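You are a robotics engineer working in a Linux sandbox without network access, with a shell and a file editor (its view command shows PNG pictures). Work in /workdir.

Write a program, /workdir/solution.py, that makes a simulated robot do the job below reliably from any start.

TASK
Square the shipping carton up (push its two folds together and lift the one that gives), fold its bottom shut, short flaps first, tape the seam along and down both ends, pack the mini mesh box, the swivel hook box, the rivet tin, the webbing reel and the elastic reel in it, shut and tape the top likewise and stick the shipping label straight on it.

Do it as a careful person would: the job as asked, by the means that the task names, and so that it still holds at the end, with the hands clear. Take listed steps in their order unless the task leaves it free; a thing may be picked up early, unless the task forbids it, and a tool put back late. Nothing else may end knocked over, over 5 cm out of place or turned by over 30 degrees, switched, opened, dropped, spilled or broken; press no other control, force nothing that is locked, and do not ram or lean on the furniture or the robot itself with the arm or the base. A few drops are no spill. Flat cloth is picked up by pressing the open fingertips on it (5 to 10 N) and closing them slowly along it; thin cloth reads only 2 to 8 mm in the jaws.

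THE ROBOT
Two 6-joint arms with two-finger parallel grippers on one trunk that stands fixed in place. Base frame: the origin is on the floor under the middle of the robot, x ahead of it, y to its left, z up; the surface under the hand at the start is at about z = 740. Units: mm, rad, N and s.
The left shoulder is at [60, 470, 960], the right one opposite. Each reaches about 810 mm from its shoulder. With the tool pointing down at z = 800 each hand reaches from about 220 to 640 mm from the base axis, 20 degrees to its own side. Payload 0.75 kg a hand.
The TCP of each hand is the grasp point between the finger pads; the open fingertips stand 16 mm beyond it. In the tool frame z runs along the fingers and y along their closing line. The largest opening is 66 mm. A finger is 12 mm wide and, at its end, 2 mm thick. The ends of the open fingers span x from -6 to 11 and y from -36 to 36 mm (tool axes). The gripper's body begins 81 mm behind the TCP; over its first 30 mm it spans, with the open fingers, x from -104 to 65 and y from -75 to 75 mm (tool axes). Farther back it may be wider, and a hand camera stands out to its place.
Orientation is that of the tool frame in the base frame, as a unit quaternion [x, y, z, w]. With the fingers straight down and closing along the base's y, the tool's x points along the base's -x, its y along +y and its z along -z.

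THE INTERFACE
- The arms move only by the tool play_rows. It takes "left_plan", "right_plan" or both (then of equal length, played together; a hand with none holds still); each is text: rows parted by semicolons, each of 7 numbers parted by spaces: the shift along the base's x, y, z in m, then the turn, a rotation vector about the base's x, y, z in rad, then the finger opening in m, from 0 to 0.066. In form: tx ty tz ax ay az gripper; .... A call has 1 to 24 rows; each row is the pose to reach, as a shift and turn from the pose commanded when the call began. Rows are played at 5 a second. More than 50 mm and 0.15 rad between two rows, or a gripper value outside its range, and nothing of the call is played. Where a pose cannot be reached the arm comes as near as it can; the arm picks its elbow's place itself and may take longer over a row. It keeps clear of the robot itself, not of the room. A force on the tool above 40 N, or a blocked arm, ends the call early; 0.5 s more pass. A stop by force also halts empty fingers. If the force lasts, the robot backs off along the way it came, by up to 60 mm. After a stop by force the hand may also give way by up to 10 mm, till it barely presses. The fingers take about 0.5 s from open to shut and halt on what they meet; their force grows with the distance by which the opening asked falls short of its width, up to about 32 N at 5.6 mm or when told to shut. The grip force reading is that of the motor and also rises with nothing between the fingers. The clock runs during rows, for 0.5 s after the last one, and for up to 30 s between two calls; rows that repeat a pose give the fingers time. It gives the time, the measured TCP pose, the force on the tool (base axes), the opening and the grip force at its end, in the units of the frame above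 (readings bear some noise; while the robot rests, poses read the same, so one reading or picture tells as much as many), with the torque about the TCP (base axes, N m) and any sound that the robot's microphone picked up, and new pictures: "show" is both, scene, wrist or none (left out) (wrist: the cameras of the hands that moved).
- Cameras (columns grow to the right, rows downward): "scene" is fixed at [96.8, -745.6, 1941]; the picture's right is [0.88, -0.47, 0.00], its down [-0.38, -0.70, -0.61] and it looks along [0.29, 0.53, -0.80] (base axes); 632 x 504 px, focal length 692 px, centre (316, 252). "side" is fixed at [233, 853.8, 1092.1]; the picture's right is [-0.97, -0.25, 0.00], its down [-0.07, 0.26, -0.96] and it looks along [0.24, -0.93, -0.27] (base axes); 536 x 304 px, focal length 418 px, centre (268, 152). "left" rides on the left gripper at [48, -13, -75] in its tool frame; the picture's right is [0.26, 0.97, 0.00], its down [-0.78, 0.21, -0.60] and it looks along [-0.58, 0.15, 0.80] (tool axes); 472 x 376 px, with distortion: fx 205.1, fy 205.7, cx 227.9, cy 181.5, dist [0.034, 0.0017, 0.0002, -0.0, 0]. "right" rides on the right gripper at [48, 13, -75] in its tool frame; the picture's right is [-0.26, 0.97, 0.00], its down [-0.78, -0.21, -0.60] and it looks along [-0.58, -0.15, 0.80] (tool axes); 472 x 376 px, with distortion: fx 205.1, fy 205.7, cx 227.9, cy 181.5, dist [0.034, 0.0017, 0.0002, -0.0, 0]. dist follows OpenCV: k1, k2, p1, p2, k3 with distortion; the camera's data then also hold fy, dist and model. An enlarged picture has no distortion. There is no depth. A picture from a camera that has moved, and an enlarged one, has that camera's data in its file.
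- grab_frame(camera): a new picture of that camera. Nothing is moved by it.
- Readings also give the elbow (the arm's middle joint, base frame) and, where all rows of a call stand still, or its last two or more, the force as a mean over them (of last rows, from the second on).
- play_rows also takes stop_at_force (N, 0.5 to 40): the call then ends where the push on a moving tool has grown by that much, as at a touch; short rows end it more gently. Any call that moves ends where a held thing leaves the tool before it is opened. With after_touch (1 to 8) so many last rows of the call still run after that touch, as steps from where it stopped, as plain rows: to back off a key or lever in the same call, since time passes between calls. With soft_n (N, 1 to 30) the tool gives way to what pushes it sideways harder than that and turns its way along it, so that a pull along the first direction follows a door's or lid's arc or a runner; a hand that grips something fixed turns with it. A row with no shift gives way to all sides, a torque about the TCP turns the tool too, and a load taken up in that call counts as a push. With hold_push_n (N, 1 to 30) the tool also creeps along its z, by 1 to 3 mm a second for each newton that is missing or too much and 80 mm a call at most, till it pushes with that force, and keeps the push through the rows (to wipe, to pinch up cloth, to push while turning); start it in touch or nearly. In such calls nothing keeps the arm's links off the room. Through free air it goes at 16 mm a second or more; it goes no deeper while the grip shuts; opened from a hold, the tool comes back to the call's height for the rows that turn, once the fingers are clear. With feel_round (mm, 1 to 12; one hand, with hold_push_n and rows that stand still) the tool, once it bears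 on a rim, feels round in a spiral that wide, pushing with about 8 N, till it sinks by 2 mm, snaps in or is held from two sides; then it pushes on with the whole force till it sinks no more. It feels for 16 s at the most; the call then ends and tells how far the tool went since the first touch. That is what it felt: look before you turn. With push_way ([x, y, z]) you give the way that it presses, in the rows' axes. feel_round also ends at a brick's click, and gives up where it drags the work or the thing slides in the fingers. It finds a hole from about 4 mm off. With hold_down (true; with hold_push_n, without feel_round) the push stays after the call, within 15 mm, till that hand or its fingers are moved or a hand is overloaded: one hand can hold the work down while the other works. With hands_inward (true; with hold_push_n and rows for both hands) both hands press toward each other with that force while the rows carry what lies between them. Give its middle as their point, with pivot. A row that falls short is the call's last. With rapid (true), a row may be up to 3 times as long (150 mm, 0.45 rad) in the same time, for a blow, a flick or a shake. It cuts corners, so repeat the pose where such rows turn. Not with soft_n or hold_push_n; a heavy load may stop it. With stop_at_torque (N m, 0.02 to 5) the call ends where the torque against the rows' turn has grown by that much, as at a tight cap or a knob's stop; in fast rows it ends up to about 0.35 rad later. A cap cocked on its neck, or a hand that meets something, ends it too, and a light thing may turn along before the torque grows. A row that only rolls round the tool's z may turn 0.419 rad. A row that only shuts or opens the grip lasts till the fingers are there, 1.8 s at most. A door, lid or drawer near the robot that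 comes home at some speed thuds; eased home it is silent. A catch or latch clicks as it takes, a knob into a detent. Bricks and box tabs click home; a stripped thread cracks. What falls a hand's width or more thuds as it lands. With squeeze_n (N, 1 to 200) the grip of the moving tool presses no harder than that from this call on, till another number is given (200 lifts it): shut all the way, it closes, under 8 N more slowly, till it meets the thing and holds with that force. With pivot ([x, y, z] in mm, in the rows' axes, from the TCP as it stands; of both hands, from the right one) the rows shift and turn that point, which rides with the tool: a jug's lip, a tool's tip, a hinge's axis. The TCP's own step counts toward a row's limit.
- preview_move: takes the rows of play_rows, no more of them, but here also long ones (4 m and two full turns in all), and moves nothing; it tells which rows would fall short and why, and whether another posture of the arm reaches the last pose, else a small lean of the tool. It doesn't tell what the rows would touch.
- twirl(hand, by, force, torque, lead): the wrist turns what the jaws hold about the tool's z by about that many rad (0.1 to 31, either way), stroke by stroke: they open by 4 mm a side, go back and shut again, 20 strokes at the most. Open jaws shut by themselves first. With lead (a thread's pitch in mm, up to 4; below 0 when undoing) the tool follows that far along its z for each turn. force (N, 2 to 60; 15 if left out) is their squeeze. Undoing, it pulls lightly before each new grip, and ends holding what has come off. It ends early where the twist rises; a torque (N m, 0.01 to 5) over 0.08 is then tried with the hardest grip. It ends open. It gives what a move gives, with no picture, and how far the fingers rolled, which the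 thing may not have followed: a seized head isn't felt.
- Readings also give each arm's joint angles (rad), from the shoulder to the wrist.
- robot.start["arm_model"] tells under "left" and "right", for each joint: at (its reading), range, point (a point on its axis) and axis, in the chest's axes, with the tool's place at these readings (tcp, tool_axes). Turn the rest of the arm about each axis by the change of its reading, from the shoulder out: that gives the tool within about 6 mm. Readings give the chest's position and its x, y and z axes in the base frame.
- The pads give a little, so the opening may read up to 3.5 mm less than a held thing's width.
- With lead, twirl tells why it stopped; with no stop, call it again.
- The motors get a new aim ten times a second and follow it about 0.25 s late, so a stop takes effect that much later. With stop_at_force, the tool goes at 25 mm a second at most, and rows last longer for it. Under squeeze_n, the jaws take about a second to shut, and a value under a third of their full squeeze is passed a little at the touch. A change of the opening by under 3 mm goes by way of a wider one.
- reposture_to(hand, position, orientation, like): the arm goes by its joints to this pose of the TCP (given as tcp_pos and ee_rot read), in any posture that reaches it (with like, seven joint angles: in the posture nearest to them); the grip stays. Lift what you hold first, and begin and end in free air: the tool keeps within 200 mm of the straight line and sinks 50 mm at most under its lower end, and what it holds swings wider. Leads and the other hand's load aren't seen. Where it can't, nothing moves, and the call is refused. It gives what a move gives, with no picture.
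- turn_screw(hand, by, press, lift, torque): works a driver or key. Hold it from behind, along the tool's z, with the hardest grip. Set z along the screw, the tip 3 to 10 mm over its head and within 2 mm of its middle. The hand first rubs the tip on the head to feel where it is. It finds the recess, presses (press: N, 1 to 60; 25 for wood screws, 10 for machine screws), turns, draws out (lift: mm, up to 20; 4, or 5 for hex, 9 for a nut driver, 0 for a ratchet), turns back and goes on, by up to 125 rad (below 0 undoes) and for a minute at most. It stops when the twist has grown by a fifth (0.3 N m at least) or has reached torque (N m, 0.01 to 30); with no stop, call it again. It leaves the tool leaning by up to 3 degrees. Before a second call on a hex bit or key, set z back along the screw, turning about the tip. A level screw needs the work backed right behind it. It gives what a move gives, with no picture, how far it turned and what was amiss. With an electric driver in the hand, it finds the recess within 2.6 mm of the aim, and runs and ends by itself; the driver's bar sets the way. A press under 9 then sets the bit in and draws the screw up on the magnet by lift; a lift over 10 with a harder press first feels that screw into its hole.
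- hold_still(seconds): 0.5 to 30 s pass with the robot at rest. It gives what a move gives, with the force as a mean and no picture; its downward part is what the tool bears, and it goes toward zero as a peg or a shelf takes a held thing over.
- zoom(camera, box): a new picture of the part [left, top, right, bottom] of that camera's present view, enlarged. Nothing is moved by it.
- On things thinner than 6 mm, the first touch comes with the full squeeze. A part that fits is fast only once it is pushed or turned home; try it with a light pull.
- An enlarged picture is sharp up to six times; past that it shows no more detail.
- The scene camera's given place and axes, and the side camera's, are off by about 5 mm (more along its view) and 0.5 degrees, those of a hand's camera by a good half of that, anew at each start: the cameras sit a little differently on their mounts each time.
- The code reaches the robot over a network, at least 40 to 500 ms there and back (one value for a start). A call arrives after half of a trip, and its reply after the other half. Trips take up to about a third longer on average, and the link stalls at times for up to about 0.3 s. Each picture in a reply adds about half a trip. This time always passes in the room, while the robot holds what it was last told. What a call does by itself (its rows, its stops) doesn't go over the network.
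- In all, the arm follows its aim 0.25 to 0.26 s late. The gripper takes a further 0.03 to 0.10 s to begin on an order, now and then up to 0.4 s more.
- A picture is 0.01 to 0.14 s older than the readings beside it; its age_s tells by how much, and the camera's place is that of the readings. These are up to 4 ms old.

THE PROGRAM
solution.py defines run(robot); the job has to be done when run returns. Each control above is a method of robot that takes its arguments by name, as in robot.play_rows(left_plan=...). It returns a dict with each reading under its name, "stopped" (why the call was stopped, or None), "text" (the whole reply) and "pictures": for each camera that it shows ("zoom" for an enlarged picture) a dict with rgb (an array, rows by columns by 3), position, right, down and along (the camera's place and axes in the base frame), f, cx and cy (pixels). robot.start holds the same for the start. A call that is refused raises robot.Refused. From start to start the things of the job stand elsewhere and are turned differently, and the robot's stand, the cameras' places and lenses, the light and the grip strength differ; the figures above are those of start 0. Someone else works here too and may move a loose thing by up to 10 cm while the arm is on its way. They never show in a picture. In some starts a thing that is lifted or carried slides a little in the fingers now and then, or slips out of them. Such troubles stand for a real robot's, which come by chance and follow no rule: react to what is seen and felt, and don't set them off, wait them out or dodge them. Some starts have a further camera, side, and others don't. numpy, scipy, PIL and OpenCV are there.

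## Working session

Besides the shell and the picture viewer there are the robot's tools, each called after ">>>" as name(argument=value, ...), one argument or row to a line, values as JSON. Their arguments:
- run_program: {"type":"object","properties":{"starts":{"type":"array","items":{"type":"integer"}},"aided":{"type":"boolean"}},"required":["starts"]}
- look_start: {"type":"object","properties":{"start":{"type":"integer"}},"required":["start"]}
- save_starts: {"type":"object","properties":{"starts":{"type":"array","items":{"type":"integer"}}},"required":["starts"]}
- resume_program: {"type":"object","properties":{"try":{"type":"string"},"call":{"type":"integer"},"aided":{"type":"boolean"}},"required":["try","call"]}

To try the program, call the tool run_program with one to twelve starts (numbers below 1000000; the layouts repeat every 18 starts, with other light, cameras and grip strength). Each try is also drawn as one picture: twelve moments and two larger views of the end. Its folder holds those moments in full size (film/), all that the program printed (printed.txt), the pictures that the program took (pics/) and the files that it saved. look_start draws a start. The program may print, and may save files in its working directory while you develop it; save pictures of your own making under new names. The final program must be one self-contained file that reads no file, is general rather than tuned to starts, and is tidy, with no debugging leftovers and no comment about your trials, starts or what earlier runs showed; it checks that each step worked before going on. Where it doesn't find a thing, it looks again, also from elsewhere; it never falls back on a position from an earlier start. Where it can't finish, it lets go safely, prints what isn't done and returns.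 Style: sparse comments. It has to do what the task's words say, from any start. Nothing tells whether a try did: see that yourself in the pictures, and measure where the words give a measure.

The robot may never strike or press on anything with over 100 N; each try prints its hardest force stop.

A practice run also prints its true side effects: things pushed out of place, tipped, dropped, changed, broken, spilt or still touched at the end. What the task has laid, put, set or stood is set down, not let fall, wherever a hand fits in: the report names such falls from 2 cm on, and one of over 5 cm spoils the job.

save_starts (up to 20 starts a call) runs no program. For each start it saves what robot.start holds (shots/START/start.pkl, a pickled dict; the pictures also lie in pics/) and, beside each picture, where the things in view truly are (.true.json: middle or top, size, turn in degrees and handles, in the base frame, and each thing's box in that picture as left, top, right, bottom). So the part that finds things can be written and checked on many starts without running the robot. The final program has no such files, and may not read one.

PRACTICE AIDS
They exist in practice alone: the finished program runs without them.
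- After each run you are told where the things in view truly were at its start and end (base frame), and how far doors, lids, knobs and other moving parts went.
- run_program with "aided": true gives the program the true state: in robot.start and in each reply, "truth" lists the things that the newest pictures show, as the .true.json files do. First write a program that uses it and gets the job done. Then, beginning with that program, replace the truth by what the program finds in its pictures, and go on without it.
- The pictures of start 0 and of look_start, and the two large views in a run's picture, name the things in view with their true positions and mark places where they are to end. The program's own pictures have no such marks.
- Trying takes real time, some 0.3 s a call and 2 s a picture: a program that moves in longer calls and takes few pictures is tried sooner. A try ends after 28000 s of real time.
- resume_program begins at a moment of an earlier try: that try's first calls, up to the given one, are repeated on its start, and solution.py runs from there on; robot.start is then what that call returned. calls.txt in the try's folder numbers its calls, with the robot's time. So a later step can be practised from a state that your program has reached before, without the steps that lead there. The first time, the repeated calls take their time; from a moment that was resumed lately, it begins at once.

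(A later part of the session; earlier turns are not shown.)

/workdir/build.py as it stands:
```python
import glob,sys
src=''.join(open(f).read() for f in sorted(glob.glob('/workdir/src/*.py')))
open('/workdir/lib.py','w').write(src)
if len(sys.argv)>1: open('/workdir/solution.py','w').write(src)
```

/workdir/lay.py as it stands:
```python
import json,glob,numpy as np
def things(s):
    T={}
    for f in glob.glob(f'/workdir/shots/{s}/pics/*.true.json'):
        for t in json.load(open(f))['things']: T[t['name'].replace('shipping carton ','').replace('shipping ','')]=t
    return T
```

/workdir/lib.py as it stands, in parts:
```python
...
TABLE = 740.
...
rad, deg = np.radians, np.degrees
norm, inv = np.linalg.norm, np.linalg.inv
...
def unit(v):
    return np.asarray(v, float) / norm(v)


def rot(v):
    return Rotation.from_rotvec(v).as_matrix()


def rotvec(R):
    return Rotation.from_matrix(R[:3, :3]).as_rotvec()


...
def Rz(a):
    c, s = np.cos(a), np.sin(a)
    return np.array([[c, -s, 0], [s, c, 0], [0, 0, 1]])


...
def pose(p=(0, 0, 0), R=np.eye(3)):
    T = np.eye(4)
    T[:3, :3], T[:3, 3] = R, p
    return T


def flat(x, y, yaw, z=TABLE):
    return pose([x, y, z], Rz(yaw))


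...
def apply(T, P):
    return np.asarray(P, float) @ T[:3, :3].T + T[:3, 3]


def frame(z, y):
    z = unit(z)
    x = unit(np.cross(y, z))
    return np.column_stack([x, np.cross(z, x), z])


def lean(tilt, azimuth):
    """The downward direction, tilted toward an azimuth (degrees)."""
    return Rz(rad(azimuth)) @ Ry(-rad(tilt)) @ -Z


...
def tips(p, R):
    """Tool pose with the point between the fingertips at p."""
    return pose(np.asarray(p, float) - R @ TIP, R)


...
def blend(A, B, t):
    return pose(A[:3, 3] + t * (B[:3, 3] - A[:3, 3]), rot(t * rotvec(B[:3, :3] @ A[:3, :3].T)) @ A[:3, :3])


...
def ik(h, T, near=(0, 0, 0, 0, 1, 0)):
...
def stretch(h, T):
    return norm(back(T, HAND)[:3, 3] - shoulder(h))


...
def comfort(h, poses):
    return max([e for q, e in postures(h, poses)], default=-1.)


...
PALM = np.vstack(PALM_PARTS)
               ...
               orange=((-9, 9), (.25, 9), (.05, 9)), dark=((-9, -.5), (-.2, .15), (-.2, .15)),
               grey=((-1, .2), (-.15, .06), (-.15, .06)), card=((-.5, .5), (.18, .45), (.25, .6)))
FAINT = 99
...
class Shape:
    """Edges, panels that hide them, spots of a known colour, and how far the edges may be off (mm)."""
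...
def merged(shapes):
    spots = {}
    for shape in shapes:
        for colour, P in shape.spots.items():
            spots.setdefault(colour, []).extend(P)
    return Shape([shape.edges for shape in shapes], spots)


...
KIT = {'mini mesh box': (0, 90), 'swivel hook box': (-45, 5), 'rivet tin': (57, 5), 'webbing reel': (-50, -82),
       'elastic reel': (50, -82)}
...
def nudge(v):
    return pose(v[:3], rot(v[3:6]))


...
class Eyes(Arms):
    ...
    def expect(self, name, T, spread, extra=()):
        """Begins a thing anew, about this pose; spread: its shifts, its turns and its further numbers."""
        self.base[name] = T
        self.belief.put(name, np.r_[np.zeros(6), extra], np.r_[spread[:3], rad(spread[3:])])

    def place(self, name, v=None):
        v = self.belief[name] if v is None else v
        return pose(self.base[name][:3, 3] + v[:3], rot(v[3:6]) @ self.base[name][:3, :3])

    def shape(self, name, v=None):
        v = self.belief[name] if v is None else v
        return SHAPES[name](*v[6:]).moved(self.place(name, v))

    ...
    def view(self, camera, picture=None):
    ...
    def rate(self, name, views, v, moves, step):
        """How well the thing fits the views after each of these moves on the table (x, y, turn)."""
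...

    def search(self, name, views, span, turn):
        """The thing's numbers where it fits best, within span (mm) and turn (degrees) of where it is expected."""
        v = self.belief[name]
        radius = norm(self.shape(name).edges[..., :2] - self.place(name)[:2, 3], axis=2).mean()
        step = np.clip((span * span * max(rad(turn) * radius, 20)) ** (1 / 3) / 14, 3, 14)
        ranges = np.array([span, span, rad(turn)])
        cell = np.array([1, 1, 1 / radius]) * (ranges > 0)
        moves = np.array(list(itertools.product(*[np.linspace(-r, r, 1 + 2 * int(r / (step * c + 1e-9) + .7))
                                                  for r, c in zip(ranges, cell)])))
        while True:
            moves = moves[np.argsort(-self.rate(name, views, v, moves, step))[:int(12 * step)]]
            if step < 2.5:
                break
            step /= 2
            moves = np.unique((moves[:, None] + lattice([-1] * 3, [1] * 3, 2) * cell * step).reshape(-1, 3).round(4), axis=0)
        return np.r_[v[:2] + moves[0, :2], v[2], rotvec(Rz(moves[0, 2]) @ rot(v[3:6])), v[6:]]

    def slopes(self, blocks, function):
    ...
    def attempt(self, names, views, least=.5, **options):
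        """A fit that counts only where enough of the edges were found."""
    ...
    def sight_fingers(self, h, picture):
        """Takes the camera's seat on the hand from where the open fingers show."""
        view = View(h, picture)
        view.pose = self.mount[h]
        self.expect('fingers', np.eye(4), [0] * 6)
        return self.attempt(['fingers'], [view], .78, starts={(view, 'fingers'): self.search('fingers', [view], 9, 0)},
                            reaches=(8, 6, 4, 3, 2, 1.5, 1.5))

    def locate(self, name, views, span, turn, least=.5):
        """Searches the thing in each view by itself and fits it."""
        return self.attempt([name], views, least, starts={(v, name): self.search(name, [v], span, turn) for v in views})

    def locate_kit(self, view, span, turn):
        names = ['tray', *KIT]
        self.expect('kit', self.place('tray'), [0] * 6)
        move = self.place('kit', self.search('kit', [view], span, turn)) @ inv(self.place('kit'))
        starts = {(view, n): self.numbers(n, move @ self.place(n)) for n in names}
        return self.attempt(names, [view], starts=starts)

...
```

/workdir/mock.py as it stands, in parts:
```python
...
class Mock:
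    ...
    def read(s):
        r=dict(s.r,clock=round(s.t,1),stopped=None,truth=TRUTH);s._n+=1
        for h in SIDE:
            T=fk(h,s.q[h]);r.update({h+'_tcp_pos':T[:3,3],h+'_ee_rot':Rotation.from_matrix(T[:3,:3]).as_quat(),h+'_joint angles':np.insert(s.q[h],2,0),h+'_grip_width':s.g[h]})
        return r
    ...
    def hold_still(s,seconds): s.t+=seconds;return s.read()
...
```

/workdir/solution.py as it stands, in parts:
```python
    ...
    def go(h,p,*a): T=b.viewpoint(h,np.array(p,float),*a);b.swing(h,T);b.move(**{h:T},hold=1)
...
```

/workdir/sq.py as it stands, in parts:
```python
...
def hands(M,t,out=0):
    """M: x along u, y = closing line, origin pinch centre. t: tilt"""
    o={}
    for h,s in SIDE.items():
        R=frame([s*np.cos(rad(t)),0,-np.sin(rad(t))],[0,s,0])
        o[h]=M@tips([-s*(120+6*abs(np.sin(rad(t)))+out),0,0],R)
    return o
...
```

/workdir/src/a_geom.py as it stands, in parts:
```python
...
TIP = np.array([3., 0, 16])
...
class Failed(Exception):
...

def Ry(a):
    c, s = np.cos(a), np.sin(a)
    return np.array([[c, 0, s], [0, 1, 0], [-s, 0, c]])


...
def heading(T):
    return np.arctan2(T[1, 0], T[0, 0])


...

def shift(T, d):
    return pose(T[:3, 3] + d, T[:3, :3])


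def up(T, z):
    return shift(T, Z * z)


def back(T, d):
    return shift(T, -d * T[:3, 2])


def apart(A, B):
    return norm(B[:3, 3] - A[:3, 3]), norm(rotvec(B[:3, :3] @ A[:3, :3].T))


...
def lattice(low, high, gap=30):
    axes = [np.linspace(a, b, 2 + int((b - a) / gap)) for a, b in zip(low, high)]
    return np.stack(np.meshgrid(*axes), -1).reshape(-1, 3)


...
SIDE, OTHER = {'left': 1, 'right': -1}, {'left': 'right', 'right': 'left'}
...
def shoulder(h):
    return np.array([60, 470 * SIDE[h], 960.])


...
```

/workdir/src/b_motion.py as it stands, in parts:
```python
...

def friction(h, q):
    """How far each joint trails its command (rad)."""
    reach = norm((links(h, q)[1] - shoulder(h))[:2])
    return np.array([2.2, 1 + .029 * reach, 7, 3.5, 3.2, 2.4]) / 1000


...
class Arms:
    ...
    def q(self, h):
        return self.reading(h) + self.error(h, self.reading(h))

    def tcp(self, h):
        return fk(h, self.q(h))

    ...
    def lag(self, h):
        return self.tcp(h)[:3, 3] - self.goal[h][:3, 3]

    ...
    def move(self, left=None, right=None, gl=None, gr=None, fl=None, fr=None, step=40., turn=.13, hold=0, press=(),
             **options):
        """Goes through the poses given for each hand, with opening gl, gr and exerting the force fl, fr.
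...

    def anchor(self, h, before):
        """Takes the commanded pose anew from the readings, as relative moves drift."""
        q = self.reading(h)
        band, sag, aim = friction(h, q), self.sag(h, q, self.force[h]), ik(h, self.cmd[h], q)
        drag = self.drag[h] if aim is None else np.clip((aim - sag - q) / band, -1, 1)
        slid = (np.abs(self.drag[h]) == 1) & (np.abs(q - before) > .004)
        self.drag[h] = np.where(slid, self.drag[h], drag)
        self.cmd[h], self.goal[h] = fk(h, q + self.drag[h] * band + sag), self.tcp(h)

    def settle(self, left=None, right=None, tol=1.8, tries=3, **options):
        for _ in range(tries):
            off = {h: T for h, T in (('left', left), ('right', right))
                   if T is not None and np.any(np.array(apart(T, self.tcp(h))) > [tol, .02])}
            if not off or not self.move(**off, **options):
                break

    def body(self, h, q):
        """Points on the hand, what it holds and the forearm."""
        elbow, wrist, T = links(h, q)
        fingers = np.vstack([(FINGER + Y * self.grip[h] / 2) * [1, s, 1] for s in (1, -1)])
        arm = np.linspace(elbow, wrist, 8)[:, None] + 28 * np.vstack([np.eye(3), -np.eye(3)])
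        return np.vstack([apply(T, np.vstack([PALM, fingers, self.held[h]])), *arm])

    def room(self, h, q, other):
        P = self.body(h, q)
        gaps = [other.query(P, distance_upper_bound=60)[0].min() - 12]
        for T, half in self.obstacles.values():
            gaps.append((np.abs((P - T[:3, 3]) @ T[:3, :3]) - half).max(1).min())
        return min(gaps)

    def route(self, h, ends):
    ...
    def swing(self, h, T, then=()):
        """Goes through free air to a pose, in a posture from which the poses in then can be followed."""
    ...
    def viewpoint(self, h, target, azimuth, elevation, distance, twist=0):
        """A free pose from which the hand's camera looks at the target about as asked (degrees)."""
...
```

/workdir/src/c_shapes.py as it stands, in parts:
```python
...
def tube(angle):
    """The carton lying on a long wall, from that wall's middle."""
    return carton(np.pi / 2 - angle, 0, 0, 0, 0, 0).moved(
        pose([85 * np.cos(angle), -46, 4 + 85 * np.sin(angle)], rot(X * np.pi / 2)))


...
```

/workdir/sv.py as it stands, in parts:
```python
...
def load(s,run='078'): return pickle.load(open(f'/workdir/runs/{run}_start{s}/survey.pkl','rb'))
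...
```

View /workdir/v/a.png

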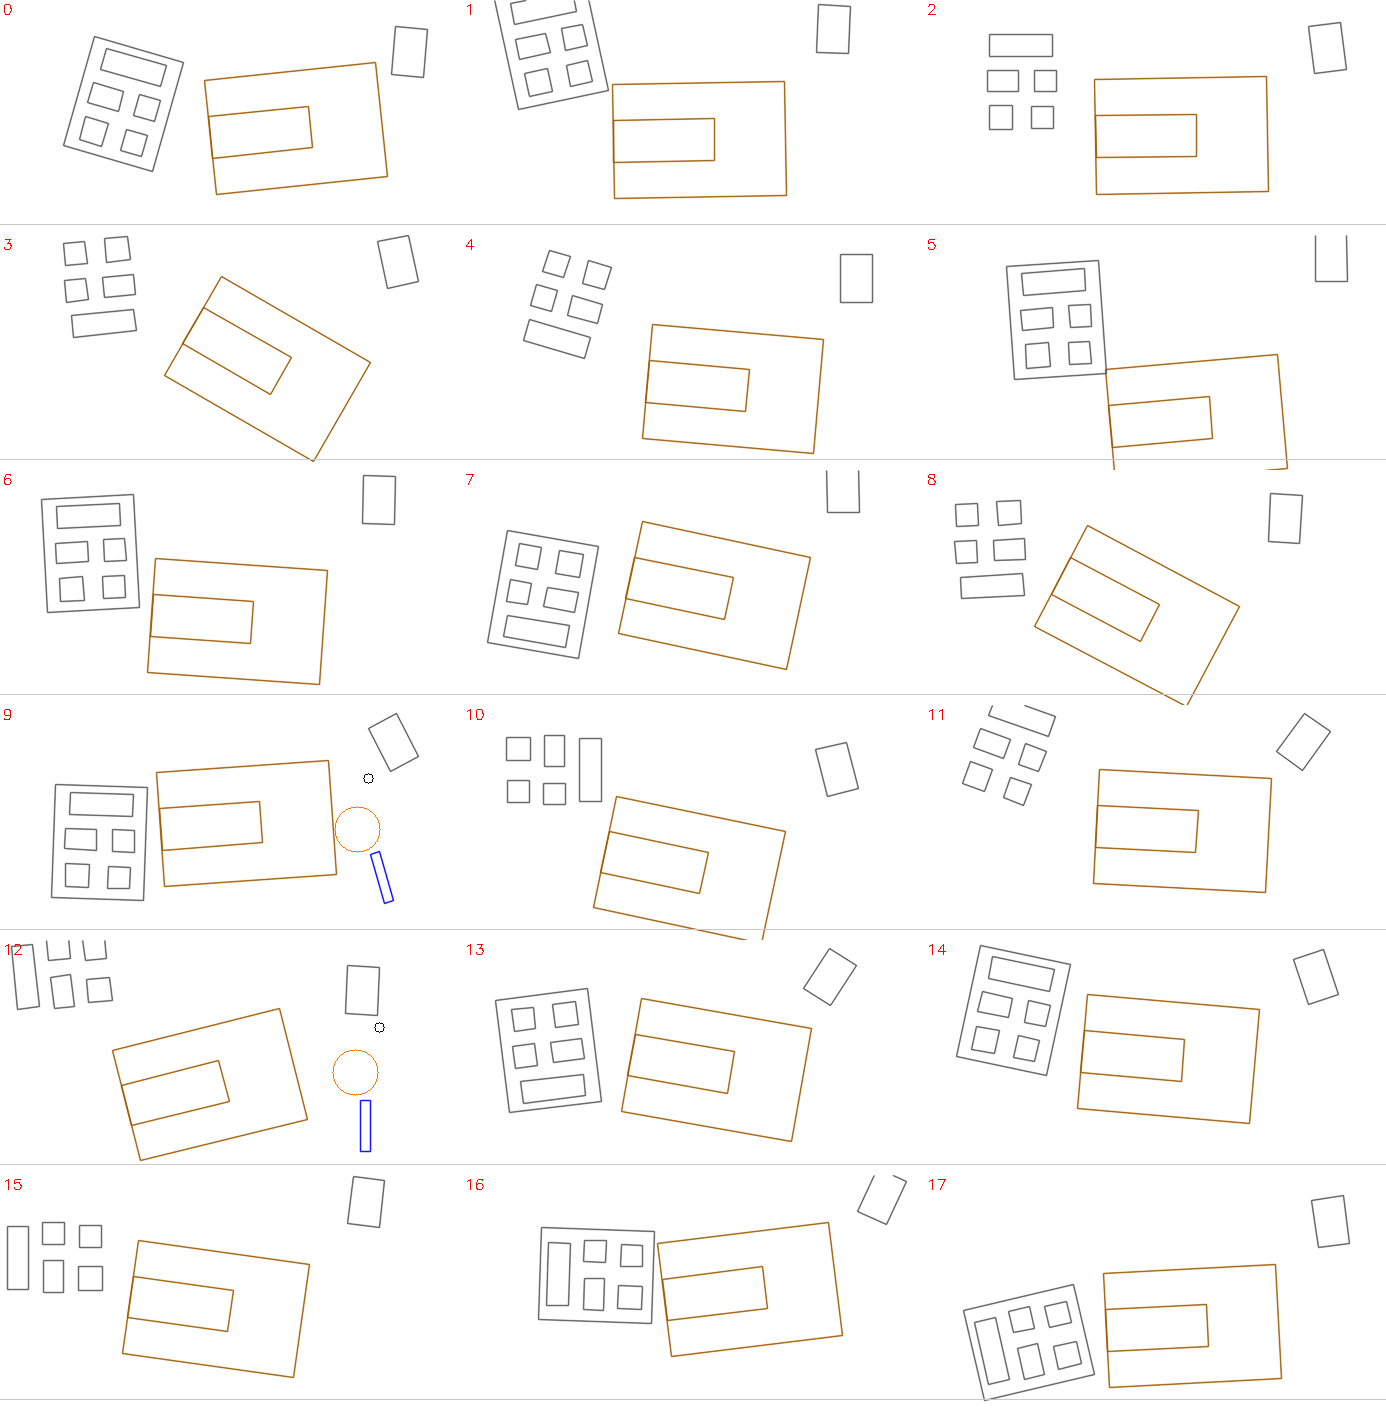

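```bash
cd /workdir; cp -r src old/src_1310; python3 - <<'E'
import re
p='src/c_shapes.py';s=open(p).read()
s=s.replace("card=((-.5, .5), (.18, .45), (.25, .6)))","card=((-.5, .5), (.18, .35), (.23, .4)))")
s=s.replace("return Shape([shape.edges for shape in shapes], spots)","return Shape([shape.edges for shape in shapes], spots, slack=[shape.slack for shape in shapes])")
open(p,'w').write(s)
p='src/d_sight.py';s=open(p).read()
s=s.replace("""        v = self.belief[name] if v is None else v
        return pose(self.base[name][:3, 3] + v[:3], rot(v[3:6]) @ self.base[name][:3, :3])
""","""        return self.base[name] @ nudge(self.belief[name] if v is None else v)
""")
s=s.replace("""        return np.r_[v[:2] + moves[0, :2], v[2], rotvec(Rz(moves[0, 2]) @ rot(v[3:6])), v[6:]]
""","""        T = inv(self.base[name]) @ pose(place[:3, 3] + moves[0] * [1, 1, 0], Rz(moves[0, 2]) @ place[:3, :3])
        return np.r_[T[:3, 3], rotvec(T), v[6:]]

    def scan(self, name, views, v, index, values):
        \"\"\"The thing's numbers with the value for one of them that fits best.\"\"\"
        trials = [np.where(np.arange(len(v)) == index, value, v) for value in values]
        return max(trials, key=lambda w: self.rate(name, views, w, np.zeros((1, 3)), 4)[0])
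""")
s=s.replace("""    def search(self, name, views, span, turn):
""","""    def search(self, name, views, span, turn, bias=lambda places: 0):
""")
s=s.replace("""        v = self.belief[name]
        radius = norm(self.shape(name).edges[..., :2] - self.place(name)[:2, 3], axis=2).mean()
""","""        v, place = self.belief[name], self.place(name)
        radius = norm(self.shape(name).edges[..., :2] - place[:2, 3], axis=2).mean()
""")
s=s.replace("""            moves = moves[np.argsort(-self.rate(name, views, v, moves, step))[:int(12 * step)]]
""","""            worth = self.rate(name, views, v, moves, step) + bias(place[:2, 3] + moves[:, :2])
            moves = moves[np.argsort(-worth)[:int(12 * step)]]
""")
s=s[:s.index("\n    def locate_kit")]
open(p,'w').write(s)
E
python3 build.py; python3 - <<'E'
import sys;sys.path.insert(0,'/workdir')
from lib import *
import lay
np.set_printoptions(precision=1,suppress=True,linewidth=200)
for s in (0,1,5,6,7,9,13,14,16,17):
    T=lay.things(s);t=T['picking tray'];F=flat(*t['centre'][:2],rad(t['yaw']))
    print(s,[(apply(inv(F),T[n]['centre'])[:2].round().tolist(),round(T[n]['yaw']-t['yaw'])) for n in KIT])
print(T['picking tray'])
def touch(p,n,d,y):
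    R=frame(d,y);n=unit(n)
    return tips(np.asarray(p,float)+n*(5*abs(R[:,0]@n)+2*abs(R[:,1]@n)),R)
C=flat(385,10,-np.pi/2);N=flat(370,0,rad(-35),924)
for k in (1,-1):
  for t0 in (0,15,30):
    for t1 in (20,30,40):
      P=[];
      M0=C@pose([0,0,132]);M1=C@pose([0,45,150]);M2=N@pose([0,45,-34])
      for a in range(0,91,15):
        M=blend(M0,M1,a/90);M[2,3]=TABLE+np.sin(rad(a))*136+np.cos(rad(a))*132+15
        P.append(M@pose(R=rot(X*rad(90-a)))@touch([-122,0,0],-X,lean(90-t0-(t1-t0)*a/90,0),k*Y))
      n=len(P)
      for t in (.25,.5,.75,1): P.append(blend(M1,M2,t)@touch([-122,0,0],-X,lean(90-t1,0),k*Y))
      print(k,t0,t1,round(comfort('left',P[:n]),2),round(comfort('left',P),2),round(max(stretch('left',T) for T in P)),round(min(apply(T,PALM)[:,2].min() for T in P)),ik('left',P[0]).round(1),ik('left',P[-1]).round(1))
E
```

```text
0 [([-1.0, 90.0], 0), ([-45.0, 5.0], 0), ([57.0, 6.0], 0), ([-50.0, -82.0], 0), ([50.0, -81.0], 0)]
1 [([-0.0, 90.0], 0), ([-45.0, 5.0], 0), ([56.0, 5.0], 0), ([-49.0, -82.0], 0), ([50.0, -81.0], 0)]
5 [([0.0, 90.0], 0), ([-45.0, 5.0], 0), ([57.0, 5.0], 0), ([-50.0, -82.0], 0), ([50.0, -83.0], 0)]
6 [([-0.0, 90.0], 0), ([-45.0, 4.0], 0), ([57.0, 5.0], 0), ([-49.0, -83.0], 0), ([51.0, -82.0], 0)]
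7 [([0.0, 89.0], 0), ([-45.0, 5.0], 0), ([57.0, 5.0], 0), ([-50.0, -82.0], 0), ([50.0, -83.0], 0)]
9 [([1.0, 90.0], 0), ([-45.0, 5.0], 0), ([57.0, 5.0], 0), ([-50.0, -81.0], 0), ([50.0, -82.0], 0)]
13 [([0.0, 91.0], 0), ([-45.0, 5.0], 0), ([57.0, 5.0], 0), ([-50.0, -81.0], 0), ([49.0, -82.0], 0)]
14 [([0.0, 89.0], 0), ([-45.0, 5.0], 0), ([57.0, 4.0], 0), ([-51.0, -82.0], 0), ([49.0, -83.0], 0)]
16 [([-0.0, 90.0], 0), ([-45.0, 4.0], 0), ([57.0, 5.0], 0), ([-50.0, -82.0], 0), ([50.0, -82.0], 0)]
17 [([0.0, 90.0], 0), ([-45.0, 5.0], 0), ([57.0, 5.0], 0), ([-50.0, -82.0], 0), ([50.0, -82.0], 0)]
{'name': 'picking tray', 'centre': [361.0, 310.0, 746.0], 'size': [220.0, 270.0, 12.0], 'yaw': 13.0, 'tilt': 0, 'foot_top_z': [740.0, 752.0], 'box': [110, -18, 367, 89]}
1 0 20 0.4 0.4 394 811 [0.4 0.6 2.1 1.9 1.4 1.9] [ 1.3  0.2  2.5 -2.3  0.9  2.8]
1 0 30 0.4 0.33 401 811 [0.4 0.6 2.1 1.9 1.4 1.9] [ 1.3  0.1  2.4 -2.1  0.6  2.5]
1 0 40 0.4 -1.0 414 811 [0.4 0.6 2.1 1.9 1.4 1.9] [ 1.2  0.1  2.3 -1.7  0.5  2.1]
1 15 20 0.43 0.43 394 811 [0.5 0.6 2.3 2.3 1.4 1.8] [ 1.3  0.2  2.5 -2.3  0.9  2.8]
1 15 30 0.43 0.33 401 811 [0.5 0.6 2.3 2.3 1.4 1.8] [ 1.3  0.1  2.4 -2.1  0.6  2.5]
1 15 40 0.43 -1.0 414 811 [0.5 0.6 2.3 2.3 1.4 1.8] [ 1.2  0.1  2.3 -1.7  0.5  2.1]
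1 30 20 0.42 0.42 394 811 [ 0.6  0.6  2.4 -0.4 -1.4 -1.5] [ 1.3  0.2  2.5 -2.3  0.9  2.8]
1 30 30 0.42 0.33 401 811 [ 0.6  0.6  2.4 -0.4 -1.4 -1.5] [ 1.3  0.1  2.4 -2.1  0.6  2.5]
1 30 40 0.42 -1.0 414 811 [ 0.6  0.6  2.4 -0.4 -1.4 -1.5] [ 1.2  0.1  2.3 -1.7  0.5  2.1]
-1 0 20 0.57 -1.0 393 811 [ 0.4  0.7  2.1  1.9  1.4 -1.2] [ 1.3  0.3  2.5 -2.3  0.9 -0.3]
-1 0 30 0.57 -1.0 400 811 [ 0.4  0.7  2.1  1.9  1.4 -1.2] [ 1.3  0.1  2.4 -2.1  0.7 -0.6]
-1 0 40 0.57 -1.0 412 811 [ 0.4  0.7  2.1  1.9  1.4 -1.2] [ 1.2  0.1  2.3 -1.7  0.5 -1. ]
-1 15 20 0.63 -1.0 393 811 [ 0.4  0.6  2.3  2.3  1.4 -1.4] [ 1.3  0.3  2.5 -2.3  0.9 -0.3]
-1 15 30 0.63 -1.0 400 811 [ 0.4  0.6  2.3  2.3  1.4 -1.4] [ 1.3  0.1  2.4 -2.1  0.7 -0.6]
-1 15 40 0.56 -1.0 412 811 [ 0.4  0.6  2.3  2.3  1.4 -1.4] [ 1.2  0.1  2.3 -1.7  0.5 -1. ]
-1 30 20 0.37 -1.0 393 811 [ 0.6  0.6  2.4 -0.5 -1.4  1.7] [ 1.3  0.3  2.5 -2.3  0.9 -0.3]
-1 30 30 0.37 -1.0 400 811 [ 0.6  0.6  2.4 -0.5 -1.4  1.7] [ 1.3  0.1  2.4 -2.1  0.7 -0.6]
-1 30 40 0.37 -1.0 412 811 [ 0.6  0.6  2.4 -0.5 -1.4  1.7] [ 1.2  0.1  2.3 -1.7  0.5 -1. ]
```

```bash
cd /workdir; python3 - <<'E'
p='src/a_geom.py';s=open(p).read()
s=s.replace('''def shift(T, d):''','''def touch(p, normal, along, closing):
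    """Tool pose whose shut fingertips touch a surface at p."""
    R, normal = frame(along, closing), unit(normal)
    return tips(p + normal * (np.abs(normal @ R) @ [5, 2, 0]), R)


def shift(T, d):''')
s=s.replace('''def Ry(a):''','''def Rx(a):
    c, s = np.cos(a), np.sin(a)
    return np.array([[1, 0, 0], [0, c, -s], [0, s, c]])


def Ry(a):''')
open(p,'w').write(s)
p='src/b_motion.py';s=open(p).read()
s=s.replace('''    def anchor(self, h, before):''','''    def go(self, h, path=None, grip=None, force=None, **options):
        return self.move(**{h: path, 'g' + h[0]: grip, 'f' + h[0]: force}, **options)

    def anchor(self, h, before):''')
open(p,'w').write(s)
p='src/c_shapes.py';s=open(p).read()
s=s.replace("rot(X * np.pi / 2)","Rx(np.pi / 2)")
open(p,'w').write(s)
E
cat > src/e_find.py <<'E'


# ---------------------------------------------------------------- finding things

LOOSE = [30, 30, 0, 0, 0, 10]
LOOKS = [(0, 70, 400, 0), (-55, 55, 350, 30), (55, 55, 350, -30), (0, 50, 450, 0)]


class Finder(Eyes):
    """Chooses where to look from, and keeps the things found as obstacles."""

    def look(self, h, target, *how):
        T = self.viewpoint(h, target, *how)
        self.swing(h, T)
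        self.go(h, T, 66, hold=1)
        return self.view(h)

    def middle(self, name):
        return self.shape(name).edges.mean((0, 1))

    def mind(self, name):
        T = self.place(name)
        P = apply(inv(T), self.shape(name).edges.reshape(-1, 3))
        low, high = np.r_[P.min(0)[:2], TABLE - T[2, 3]], P.max(0)
        self.obstacles[name] = T @ pose((low + high) / 2), (high - low) / 2 + (23 if name == 'label' else 3)

    def find(self, name, views, span=130, turn=45, spread=LOOSE, least=.5, bias=lambda places: 0):
        """Takes the thing's place anew from these views, within span (mm) and turn (degrees) of the last."""
        T, extra = self.place(name), self.belief[name][6:]
        spread = [*spread, *[8] * len(extra)]
        self.expect(name, T, spread, extra)
        v = self.search(name, views, span, turn, bias)
        for index, values in SWEEPS.get(name, ()):
            v = self.scan(name, views, v, index, rad(values))
        self.expect(name, self.place(name, v), spread, v[6:])
        if self.attempt([name], views, least):
            self.mind(name)
            return True
        self.expect(name, T, spread, extra)
        return False

    def seek(self, name, h, looks=LOOKS, **options):
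        """Finds the thing, looking from one place after another."""
        for how in looks:
            if self.find(name, [self.look(h, self.middle(name), *how)], **options):
                return
        raise Failed('the %s is not to be seen' % name)

    def discover(self, name, h, guess, span, turn, closeups):
        """Finds a thing for the first time, and trusts it once other views agree."""
        for how in [(-10 * SIDE[h], 70, 440, 0), *LOOKS[1:]]:
            self.expect(name, guess, LOOSE)
            if self.find(name, [self.look(h, guess[:3, 3], *how)], span, turn):
                agreed = [self.locate(name, [self.look(hand, self.middle(name), *near)], 40, 8) for hand, near in closeups]
                if 2 * sum(map(bool, agreed)) >= len(agreed):
                    return self.mind(name)
        raise Failed('the %s is not to be seen' % name)

    def approach(self, name, paths, **options):
        """Brings the open hands to the first poses of paths(the thing's pose), and makes sure that it is still there."""
        for _ in range(4):
            before, ways = self.place(name), paths(self.place(name))
            for h, way in ways.items():
                self.swing(h, way[0], way[1:])
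            self.move(**{h: way[0] for h, way in ways.items()}, **{'g' + h[0]: 66 for h in ways}, hold=1)
            if not self.find(name, [self.view(h) for h in ways], **options):
                self.seek(name, next(iter(ways)), **options)
            elif np.all(np.array(apart(before, self.place(name))) < [15, .15]):
                return paths(self.place(name))
        raise Failed('the %s does not stay in its place' % name)

    def feel(self, poses, depth=7):
        """Lowers the hands onto what lies at these poses; gives how much higher it is."""
        self.move(**{h: up(T, 12) for h, T in poses.items()}, step=15)
        self.settle(**{h: up(T, 12) for h, T in poses.items()})
        self.move(**{h: up(T, -depth) for h, T in poses.items()}, step=6, press=poses)
        return {h: self.lag(h)[2] - depth for h in poses}
E
cat >> src/c_shapes.py <<'E'
SWEEPS = {'tube': [(6, np.arange(30, 130, 2))]}
E
cat > src/f_carton.py <<'E'


# ---------------------------------------------------------------- the job

BENCH = flat(370, 0, rad(-35), 924)
FINGERTIPS = np.array([[-130, 0, 4], [110, 0, 4]])


def together(rows):
    """Turns a list of moves into one move along all of them."""
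    return {key: [row[key] for row in rows] for key in rows[0]}


def corner(h, tilt, u, z):
    """The hand leaning outward, with the inner corner of its fingertips at u, z."""
    R = frame(lean(tilt, 90 - 90 * SIDE[h]), SIDE[h] * Y)
    return tips([u, 0, z] + 5 * R[:, 0], R)


class Job(Finder):
    def steps(self):
        return [('finding the things', self.survey), ('making room', self.make_room), ('squaring the carton', self.square),
                ('standing it on end', self.stand)]

    def survey(self):
        for h in SIDE:
            self.sight_fingers(h, self.robot.start['pictures'][h])
        self.obstacles['unseen'] = pose([500, 0, 0]), [400, 900, 835]
        self.swing('right', self.viewpoint('right', np.array([480, -350, 770]), 10, 70, 440))
        self.discover('kit', 'left', flat(530, 350, 0), 230, 180,
                      [('left', how) for how in ((-75, 50, 300, 40), (60, 50, 300, 0), (-10, 80, 280, -60))])
        self.discover('gun', 'right', flat(550, -420, 0, 769), 200, 60,
                      [('right', how) for how in ((75, 55, 300, -40), (-55, 55, 300, 0), (10, 85, 280, 60))])
        self.discover('label', 'right', flat(660, -370, 0, 815), 160, 60, [('right', (10, 50, 260, 0))])
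        self.discover('flat carton', 'left', flat(410, 40, rad(-95)), 170, 40,
                      [('left', (-80, 55, 380, 0)), ('right', (80, 55, 380, 0)), ('right', (50, 65, 400, -50))])
        for camera in self.fixed:
            self.locate('flat carton', [self.view(camera)], 20, 3)
        del self.obstacles['unseen']
        self.home = {name: self.place(name) for name in ('kit', 'gun')}

    def make_room(self):
        """Draws the tray within reach and out of the way, and the flat carton between the hands."""
        fold = max(apply(self.place('gun'), [-107, 58, 0])[1] + 122, -215)
        corners, items = lattice([-110, -135, 0], [110, 135, 0], 300), np.array([[*p, 0] for p in KIT.values()])

        def fits(T, spare):
            return (apply(T, corners)[:, 1].min() > fold + 440 + spare
                    and norm((apply(T, items) - shoulder('left'))[:, :2], axis=1).max() < 570 - 2 * spare)

        for _ in range(4):
            if fits(self.place('kit'), 0):
                break
            goals = [shift(self.place('kit'), d) for d in sorted(lattice([-300, 0, 0], [0, 250, 0], 10), key=norm)]
            self.slide('kit', next(T for T in goals if fits(T, 20)))
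        self.drag_carton(flat(385, fold + 290, -np.pi / 2))

    def rim_grip(self, T, goal):
        """The grip on the tray's rim from which it follows best."""
        way = unit(goal[:3, 3] - T[:3, 3]) @ T[:3, :3]
        grips = [(normal * reach + np.cross(Z, normal) * t, normal) for axis, reach, half in ((X, 108, 105), (Y, 133, 80))
                 for normal in (axis, -axis) for t in np.linspace(-half, half, 9)]
        other = cKDTree(self.body('right', self.q('right')))
        others = [box for name, box in self.obstacles.items() if 'carton' in name]
        for p, normal in sorted(grips, key=lambda g: abs(np.cross(g[0], way)[2]) + 70 * (g[0] @ way < 0)):
            if any(clearance(apply(M, [p + Z * 3]), box) < 18 for M in (T, goal) for box in others):
                continue
            options = [tips(p + Z * 3, frame(-Z - .36 * normal, s * normal)) for s in (1, -1)]
            G = max(options, key=lambda G: comfort('left', [up(T @ G, 70), T @ G, goal @ G]))
            path = [up(T @ G, 70), T @ G, goal @ G]
            if comfort('left', path) > .12 and max(stretch('left', M) for M in path) < 570 and all(
                    clearance(apply(M, PALM), box) > 10 for M in path for name, box in self.obstacles.items()):
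                return G
        raise Failed('the tray cannot be gripped')

    def slide(self, name, goal):
        def paths(T):
            G = self.rim_grip(T, goal)
            return dict(left=[up(T @ G, 70), T @ G, goal @ G])

        above, start, end = self.approach(name, paths)['left']
        self.go('left', above, 18)
        z = self.feel(dict(left=start))['left'] + 2
        self.go('left', up(start, z), step=6, press=SIDE)
        self.go('left', grip=0, hold=5, squeeze_n=14, press=SIDE)
        self.go('left', up(end, z), step=10, turn=.03, press=SIDE)
        self.go('left', self.tcp('left'), press=SIDE)
        self.go('left', grip=16, hold=2, squeeze_n=200, press=SIDE)
        self.go('left', back(self.tcp('left'), 70))
        self.expect(name, goal, LOOSE)
        self.seek(name, 'left', span=200, turn=45)

    def drag_carton(self, goal):
        def pressing(C):
            return {h: C @ touch([u, 0, 12], Z, lean(25, 90 - 60 * SIDE[h]), Rz(rad(90 - 60 * SIDE[h])) @ Y * SIDE[h])
                    for h, u in (('left', -60), ('right', 230))}

        for _ in range(3):
            if np.all(np.array(apart(self.place('flat carton'), goal)) < [12, .06]):
                return
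            self.approach('flat carton', lambda C: {h: [up(T, 110), T, pressing(goal)[h]] for h, T in pressing(C).items()})
            C, down = self.place('flat carton'), dict(fl=-4 * Z, fr=-4 * Z, hold_push_n=4, push_way=[0, 0, -1])
            self.move(**{h: up(T, 5) for h, T in pressing(C).items()}, gl=0, gr=0, step=25)
            self.move(hold=6, **down)
            z = {h: (self.tcp(h) - T)[2, 3] for h, T in pressing(C).items()}
            self.move(**together([{h: up(T, z[h]) for h, T in pressing(blend(C, goal, t)).items()} for t in (.33, .67, 1)]),
                      step=10, **down)
            self.move(**{h: up(self.tcp(h), 110) for h in SIDE}, fl=0, fr=0)
            self.move(gl=66, gr=66, hold=1)
            self.expect('flat carton', goal, LOOSE)
            if not self.find('flat carton', [self.view(h) for h in SIDE]):
                self.seek('flat carton', 'right')

    def square(self):
        for height in (6.3, 4.5, 8, 6.3, 3, 9.5):
            if self.open_up(height):
                break
        else:
            raise Failed('the carton does not open')
        self.seek('tube', 'right', [(20, 40, 400, 0), *LOOKS], span=50, turn=15)

    def open_up(self, height):
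        """Pushes the folds together, the right fingertips this far off the table, and lifts the right fold over the left."""
        def resting(h, tilt, u, z=0):
            return corner(h, tilt, u, 10 * np.sin(rad(tilt)) + z)

        ways = self.approach('flat carton', lambda C: {h: [up(C @ resting(h, tilt, u), 90), C @ resting(h, tilt, u)]
                                                       for h, tilt, u in (('left', 20, -130), ('right', 18, 300))})
        C = self.place('flat carton')
        end, u = flat(385, 10, -np.pi / 2), C[:3, 0]
        self.move(**{h: up(way[1], 50) for h, way in ways.items()}, gl=0, gr=0)
        table = self.feel({h: way[1] for h, way in ways.items()})

        def stop(C, tilt, z=0):
            return up(C @ resting('left', tilt, -130, z), table['left'])

        def pusher(u, z=0):
            return up(C @ resting('right', 18, u, height + z), table['right'])

        def ridge(C, angle, tilt):
            return up(C @ corner('right', tilt, 110 + 170 * np.cos(rad(angle)), 4 + 168 * np.sin(rad(angle))), table['right'])

        def pinched(C, angle, tilt, z=0):
            across = C[:3, :3] @ unit([240 + 170 * np.cos(rad(angle)), 0, 168 * np.sin(rad(angle))])
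            return dict(left=stop(C, tilt, z), right=ridge(C, angle, 18 + .2 * angle),
                        fl=8.5 * across if z else 8.5 * C[:3, 0] - 4 * Z, fr=-8.5 * across)

        self.move(left=stop(C, 20), right=pusher(300), fl=-4 * Z, step=6)
        self.settle(right=pusher(300), tol=.8)
        self.move(right=pusher(274), step=6, press=SIDE)
        self.move(right=pusher(280), fl=16 * u - 6 * Z, fr=-16 * u)
        self.move(right=pusher(276, 35), fl=11 * u - 6 * Z, fr=-11 * u, step=6)
        self.move(**together([pinched(C, 30, 24), pinched(C, 45, 28)]), step=12)
        span = apply(self.tcp('right'), TIP) - apply(self.tcp('left'), TIP)
        if not 345 < norm(span) < 403:
            self.move(right=[pusher(285, 40), pusher(290)], fl=4 * u - 4 * Z, fr=-4 * u, step=12)
            self.move(left=stop(C, 20, 3), right=pusher(305), fl=0, fr=0, step=10, press=SIDE)
            self.move(**{h: way[0] for h, way in ways.items()})
            return False
        self.move(**together([pinched(blend(C, end, t), 45, 28, 3) for t in (0, .33, .67, 1)] + [pinched(end, 45, 30)]), step=15)
        self.move(**together([pinched(end, 60, 38), pinched(end, 75, 45), pinched(end, 88, 48)]), step=12)

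        def bearing(slant, force):
            return end[:3, :3] @ lean(slant, 180) * force

        self.move(left=stop(end, 48, 3), right=ridge(end, 92, 30), fl=0, fr=bearing(25, 13), press=SIDE)
        self.move(left=[shift(stop(end, 48, 20), 40 * Y), shift(stop(end, 20, 150), 170 * Y)])
        self.move(right=[ridge(end, angle, 20) for angle in (105, 125, 146)], fr=[bearing(20, 10), bearing(10, 7), bearing(0, 6)],
                  step=12)
        self.wait(10)
        self.move(right=[ridge(end, angle, 20) for angle in (130, 115, 100)] + [end @ corner('right', 20, 130, 210)],
                  fr=[bearing(10, 4), bearing(15, 3), bearing(15, 1), 0 * Z], step=15)
        self.move(right=end @ corner('right', 20, 190, 250))
        del self.obstacles['flat carton']
        self.expect('tube', shift(end, 10 * Y), LOOSE + [8], [np.pi / 2])
        self.mind('tube')
        return True

    def wait(self, seconds):
        self.last = self.robot.hold_still(seconds=seconds)

    def stand(self):
        """Takes the carton by its end walls, turns its bottom up and sets it on the bench."""
        C, angle = self.place('tube'), self.belief['tube'][6]
        first = C @ pose([128 / np.tan(angle), 0, 132])
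        upright, last = C @ pose([0, 45, 150]), BENCH @ pose([0, 45, -46])

        def holding(M, turn, gap=0):
            tilt = 15 + 10 * turn / 90
            return dict(left=M @ pose(R=Rx(rad(90 - turn))) @ touch([-122 - gap, 0, 0], -X, lean(90 - tilt, 0), Y),
                        right=M @ touch([122 + gap, 0, 0], X, lean(60, 180 - 30 * abs(heading(M) - heading(C))), Y))

        path = []
        for turn in range(0, 91, 15):
            M = blend(first, upright, turn / 90)
            M[2, 3] = TABLE + 136 * np.sin(rad(turn)) + 132 * np.cos(rad(turn)) + 15
            path.append(holding(M, turn))
        path += [holding(blend(upright, up(last, 12), t), 90) for t in (.25, .5, .75, 1)]
        for h in SIDE:
            self.swing(h, holding(up(first, 70), 0, 60)[h], [holding(first, 0, 25)[h]] + [row[h] for row in path])
        self.move(**holding(first, 0, 25), gl=66, gr=0)
        self.settle(**holding(first, 0, 25))
        self.move(**holding(first, 0, 4), step=10)
        self.clasp([holding(first, 0)], hold=6)
        self.clasp(path, step=20)
        self.clasp([holding(up(last, -6), 90)], step=5)
        self.move(**holding(up(last, -4), 90, 25), fl=0, fr=0, step=12)
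        self.move(**holding(up(last, 110), 90, 60))
        del self.obstacles['tube']
        self.expect('carton', BENCH, LOOSE + [8] * 6, np.zeros(6))
        self.mind('carton')
        self.see_carton()

    def clasp(self, rows, force=5, **options):
        """Moves both hands while they press toward each other."""
        inward = [force * unit(apply(row['right'], TIP) - apply(row['left'], TIP)) for row in rows]
        self.move(**together(rows), fl=inward, fr=[-f for f in inward], hold_push_n=force, hands_inward=True, **options)

    def see_carton(self):
        views = [self.look(h, self.middle('carton'), -60 * SIDE[h], 50, 380, 0) for h in SIDE]
        if not self.find('carton', views, 60, 20):
            self.seek('carton', 'right', span=100, turn=30)
        return self.place('carton')
E
cat > src/z_run.py <<'E'


def run(robot):
    job = Job(robot)
    steps = job.steps()
    for i, (what, step) in enumerate(steps):
        try:
            step()
        except (Failed, robot.Refused) as trouble:
            print('Stopped: %s. Not done: %s.' % (trouble, ', '.join(name for name, _ in steps[i:])))
            return
E
python3 - <<'E'
p='/workdir/src/b_motion.py';s=open(p).read()
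s=s.replace('''        gaps = [other.query(P, distance_upper_bound=60)[0].min() - 12]
        for T, half in self.obstacles.values():
            gaps.append((np.abs((P - T[:3, 3]) @ T[:3, :3]) - half).max(1).min())
        return min(gaps)
''','''        return min(other.query(P, distance_upper_bound=60)[0].min() - 12, *(clearance(P, box) for box in self.obstacles.values()))
''')
s=s.replace('''def friction(h, q):''','''def clearance(P, box):
    T, half = box
    return (np.abs((P - T[:3, 3]) @ T[:3, :3]) - half).max(1).min()


def friction(h, q):''')
open(p,'w').write(s)
E
python3 build.py; python3 - <<'E'
import pickle
D=pickle.load(open('/workdir/runs/078_start0/survey.pkl','rb'))
for n,t in D[-1]['truth'].items(): print(n,{k:v for k,v in t.items() if k not in('name','box')})
E
grep -h "rel\|held\|\[up\]\|\[down" runs/034*/log.txt runs/038*/log.txt | head; grep -h "" runs/066*/log.txt | head -5 | cut -c1-250
```

```text
carton {'centre': [445.0, -60.0, 742.0], 'size': [240.0, 101.0, 4.0], 'yaw': -84.0, 'tilt': 0, 'foot_top_z': [740.0, 743.0]}
mini mesh box {'centre': [599.0, 242.0, 762.0], 'size': [150.0, 52.0, 36.0], 'yaw': -106.0, 'tilt': 0, 'foot_top_z': [744.0, 780.0]}
inside {'top': [400.0, -65.0, 828.0], 'size': [228.0, 158.0], 'yaw': -84.0}
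swivel hook box {'centre': [529.0, 308.0, 757.0], 'size': [75.0, 48.0, 26.0], 'yaw': -106.0, 'tilt': 0, 'foot_top_z': [744.0, 770.0]}
rivet tin {'centre': [502.0, 210.0, 756.0], 'size': [52.0, 52.0, 24.0], 'yaw': -106.0, 'tilt': 0, 'foot_top_z': [744.0, 768.0]}
webbing reel {'centre': [447.0, 337.0, 759.0], 'size': [56.0, 56.0, 30.0], 'yaw': -106.0, 'tilt': 0, 'foot_top_z': [744.0, 774.0]}
elastic reel {'centre': [420.0, 240.0, 765.0], 'size': [52.0, 52.0, 42.0], 'yaw': -106.0, 'tilt': 0, 'foot_top_z': [744.0, 786.0]}
label {'centre': [636.0, -415.0, 815.0], 'size': [76.0, 114.0, 0.0], 'yaw': -95.0, 'tilt': 0, 'foot_top_z': [814.0, 816.0]}
left bottom flap {'centre': [351.0, -35.0, 749.0], 'handles': [[320.0, -66.0, 750.0]], 'moves': 'turns', 'axis': [0.11, -0.99, 0.03], 'pivot': [394.0, -30.0, 749.0], 'now': 0.0, 'shut_open': [90.0, 0.0]}
front bottom flap {'centre': [351.0, -70.0, 742.0], 'handles': [[313.0, -35.0, 742.0]], 'moves': 'turns', 'axis': [-0.11, 0.99, 0.0], 'pivot': [394.0, -66.0, 742.0], 'now': 0.0, 'shut_open': [90.0, 0.0]}
left wall {'centre': [441.0, -25.0, 749.0], 'moves': 'turns', 'axis': [-0.99, -0.11, 0.0], 'pivot': [450.0, -110.0, 750.0], 'now': 2.0, 'shut_open': [90.0, 0.0]}
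picking tray {'centre': [512.0, 266.0, 746.0], 'size': [220.0, 270.0, 12.0], 'yaw': -106.0, 'tilt': 0, 'foot_top_z': [740.0, 752.0]}
back bottom flap {'centre': [370.0, -239.0, 752.0], 'handles': [[340.0, -282.0, 752.0]], 'moves': 'turns', 'axis': [0.11, -0.99, 0.0], 'pivot': [413.0, -234.0, 752.0], 'now': 0.0, 'shut_open': [90.0, 0.0]}
back wall {'centre': [463.0, -229.0, 752.0], 'moves': 'turns', 'axis': [-0.99, -0.11, 0.0], 'pivot': [476.0, -348.0, 750.0], 'now': 178.0, 'shut_open': [90.0, 0.0]}
left top flap {'centre': [530.0, -15.0, 749.0], 'handles': [[565.0, -12.0, 749.0]], 'moves': 'turns', 'axis': [-0.11, 0.99, -0.03], 'pivot': [487.0, -20.0, 749.0], 'now': 0.0, 'shut_open': [90.0, 0.0]}
right bottom flap {'centre': [378.0, -274.0, 745.0], 'handles': [[340.0, -250.0, 744.0]], 'moves': 'turns', 'axis': [-0.11, 0.99, -0.03], 'pivot': [421.0, -269.0, 745.0], 'now': -0.0, 'shut_open': [90.0, 0.0]}
blue tape gun {'centre': [421.0, -444.0, 769.0], 'size': [307.0, 125.0, 58.0], 'yaw': -5.0, 'tilt': 0, 'foot_top_z': [740.0, 798.0], 'handles': [[327.0, -453.0, 769.0]]}
right wall {'centre': [467.0, -264.0, 745.0], 'moves': 'turns', 'axis': [-0.99, -0.11, 0.0], 'pivot': [458.0, -179.0, 743.0], 'now': 2.0, 'shut_open': [90.0, 0.0]}
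navy mesh sample {'centre': [359.0, 605.0, 757.0], 'corners': [[216.0, 604.0, 749.0], [350.0, 425.0, 744.0], [487.0, 540.0, 752.0], [347.0, 748.0, 742.0]], 'top_z': 804.0}
back top flap {'centre': [557.0, -219.0, 752.0], 'handles': [[591.0, -215.0, 752.0]], 'moves': 'turns', 'axis': [-0.11, 0.99, 0.0], 'pivot': [514.0, -223.0, 752.0], 'now': 0.0, 'shut_open': [90.0, 0.0]}
beige mesh sample {'centre': [638.0, 610.0, 756.0], 'corners': [[493.0, 747.0, 742.0], [632.0, 428.0, 742.0], [764.0, 542.0, 753.0], [643.0, 745.0, 745.0]], 'top_z': 803.0}
front top flap {'centre': [538.0, -50.0, 742.0], 'handles': [[573.0, -46.0, 742.0]], 'moves': 'turns', 'axis': [0.11, -0.99, 0.0], 'pivot': [495.0, -55.0, 742.0], 'now': 0.0, 'shut_open': [90.0, 0.0]}
label feeder {'centre': [662.0, -417.0, 777.0], 'size': [120.0, 118.0, 75.0], 'yaw': -95.0, 'tilt': 0, 'foot_top_z': [740.0, 815.0]}
right top flap {'centre': [557.0, -254.0, 745.0], 'handles': [[591.0, -250.0, 745.0]], 'moves': 'turns', 'axis': [0.11, -0.99, 0.03], 'pivot': [514.0, -259.0, 745.0], 'now': -0.0, 'shut_open': [90.0, 0.0]}
[held] t=33.8 BW=45 carton[435 -24 742]y-91.0t0 LW=135 RW=135 
[rel] t=48.2 BW=87 carton[434 -22 742]y-92.0t0 LW=93 RW=93 
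[up] t=67.3 BW=88 carton[342  -3 860]y-90.0t67 LW=92 RW=92 
[down] t=68.6 BW=87 carton[339  -2 869]y-90.0t79 LW=93 RW=93 
[rel] t=70.6 BW=87 carton[337   1 876]y-91.0t90 LW=93 RW=93 
resumed
[] t=488.1 BBF=90 BTF=-40 BW=92 carton[328 -78 792]y149.0t90 elastic reel[394  14 803]y59.0t4 FTF=-43 LW=88 mini mesh box[378 -10 763]y59.0t4 RW=88 rivet tin[446 -60 759]y64.0t0 swivel hook box[302  16 760]y69.0t0 webbing reel[509 316 759]y98.0t0 
[373.  -3. 841.] -30.999999999999993
    l p[508. 317. 768.] e[-0.3  0.4 -1.5] r0.3 F[1. 1. 5.] g51.7 | 
[lifted] t=496.4 BTF=-40 BW=92 FTF=-43 LW=88 webbing reel[512 317 951]y97.0t0 
```

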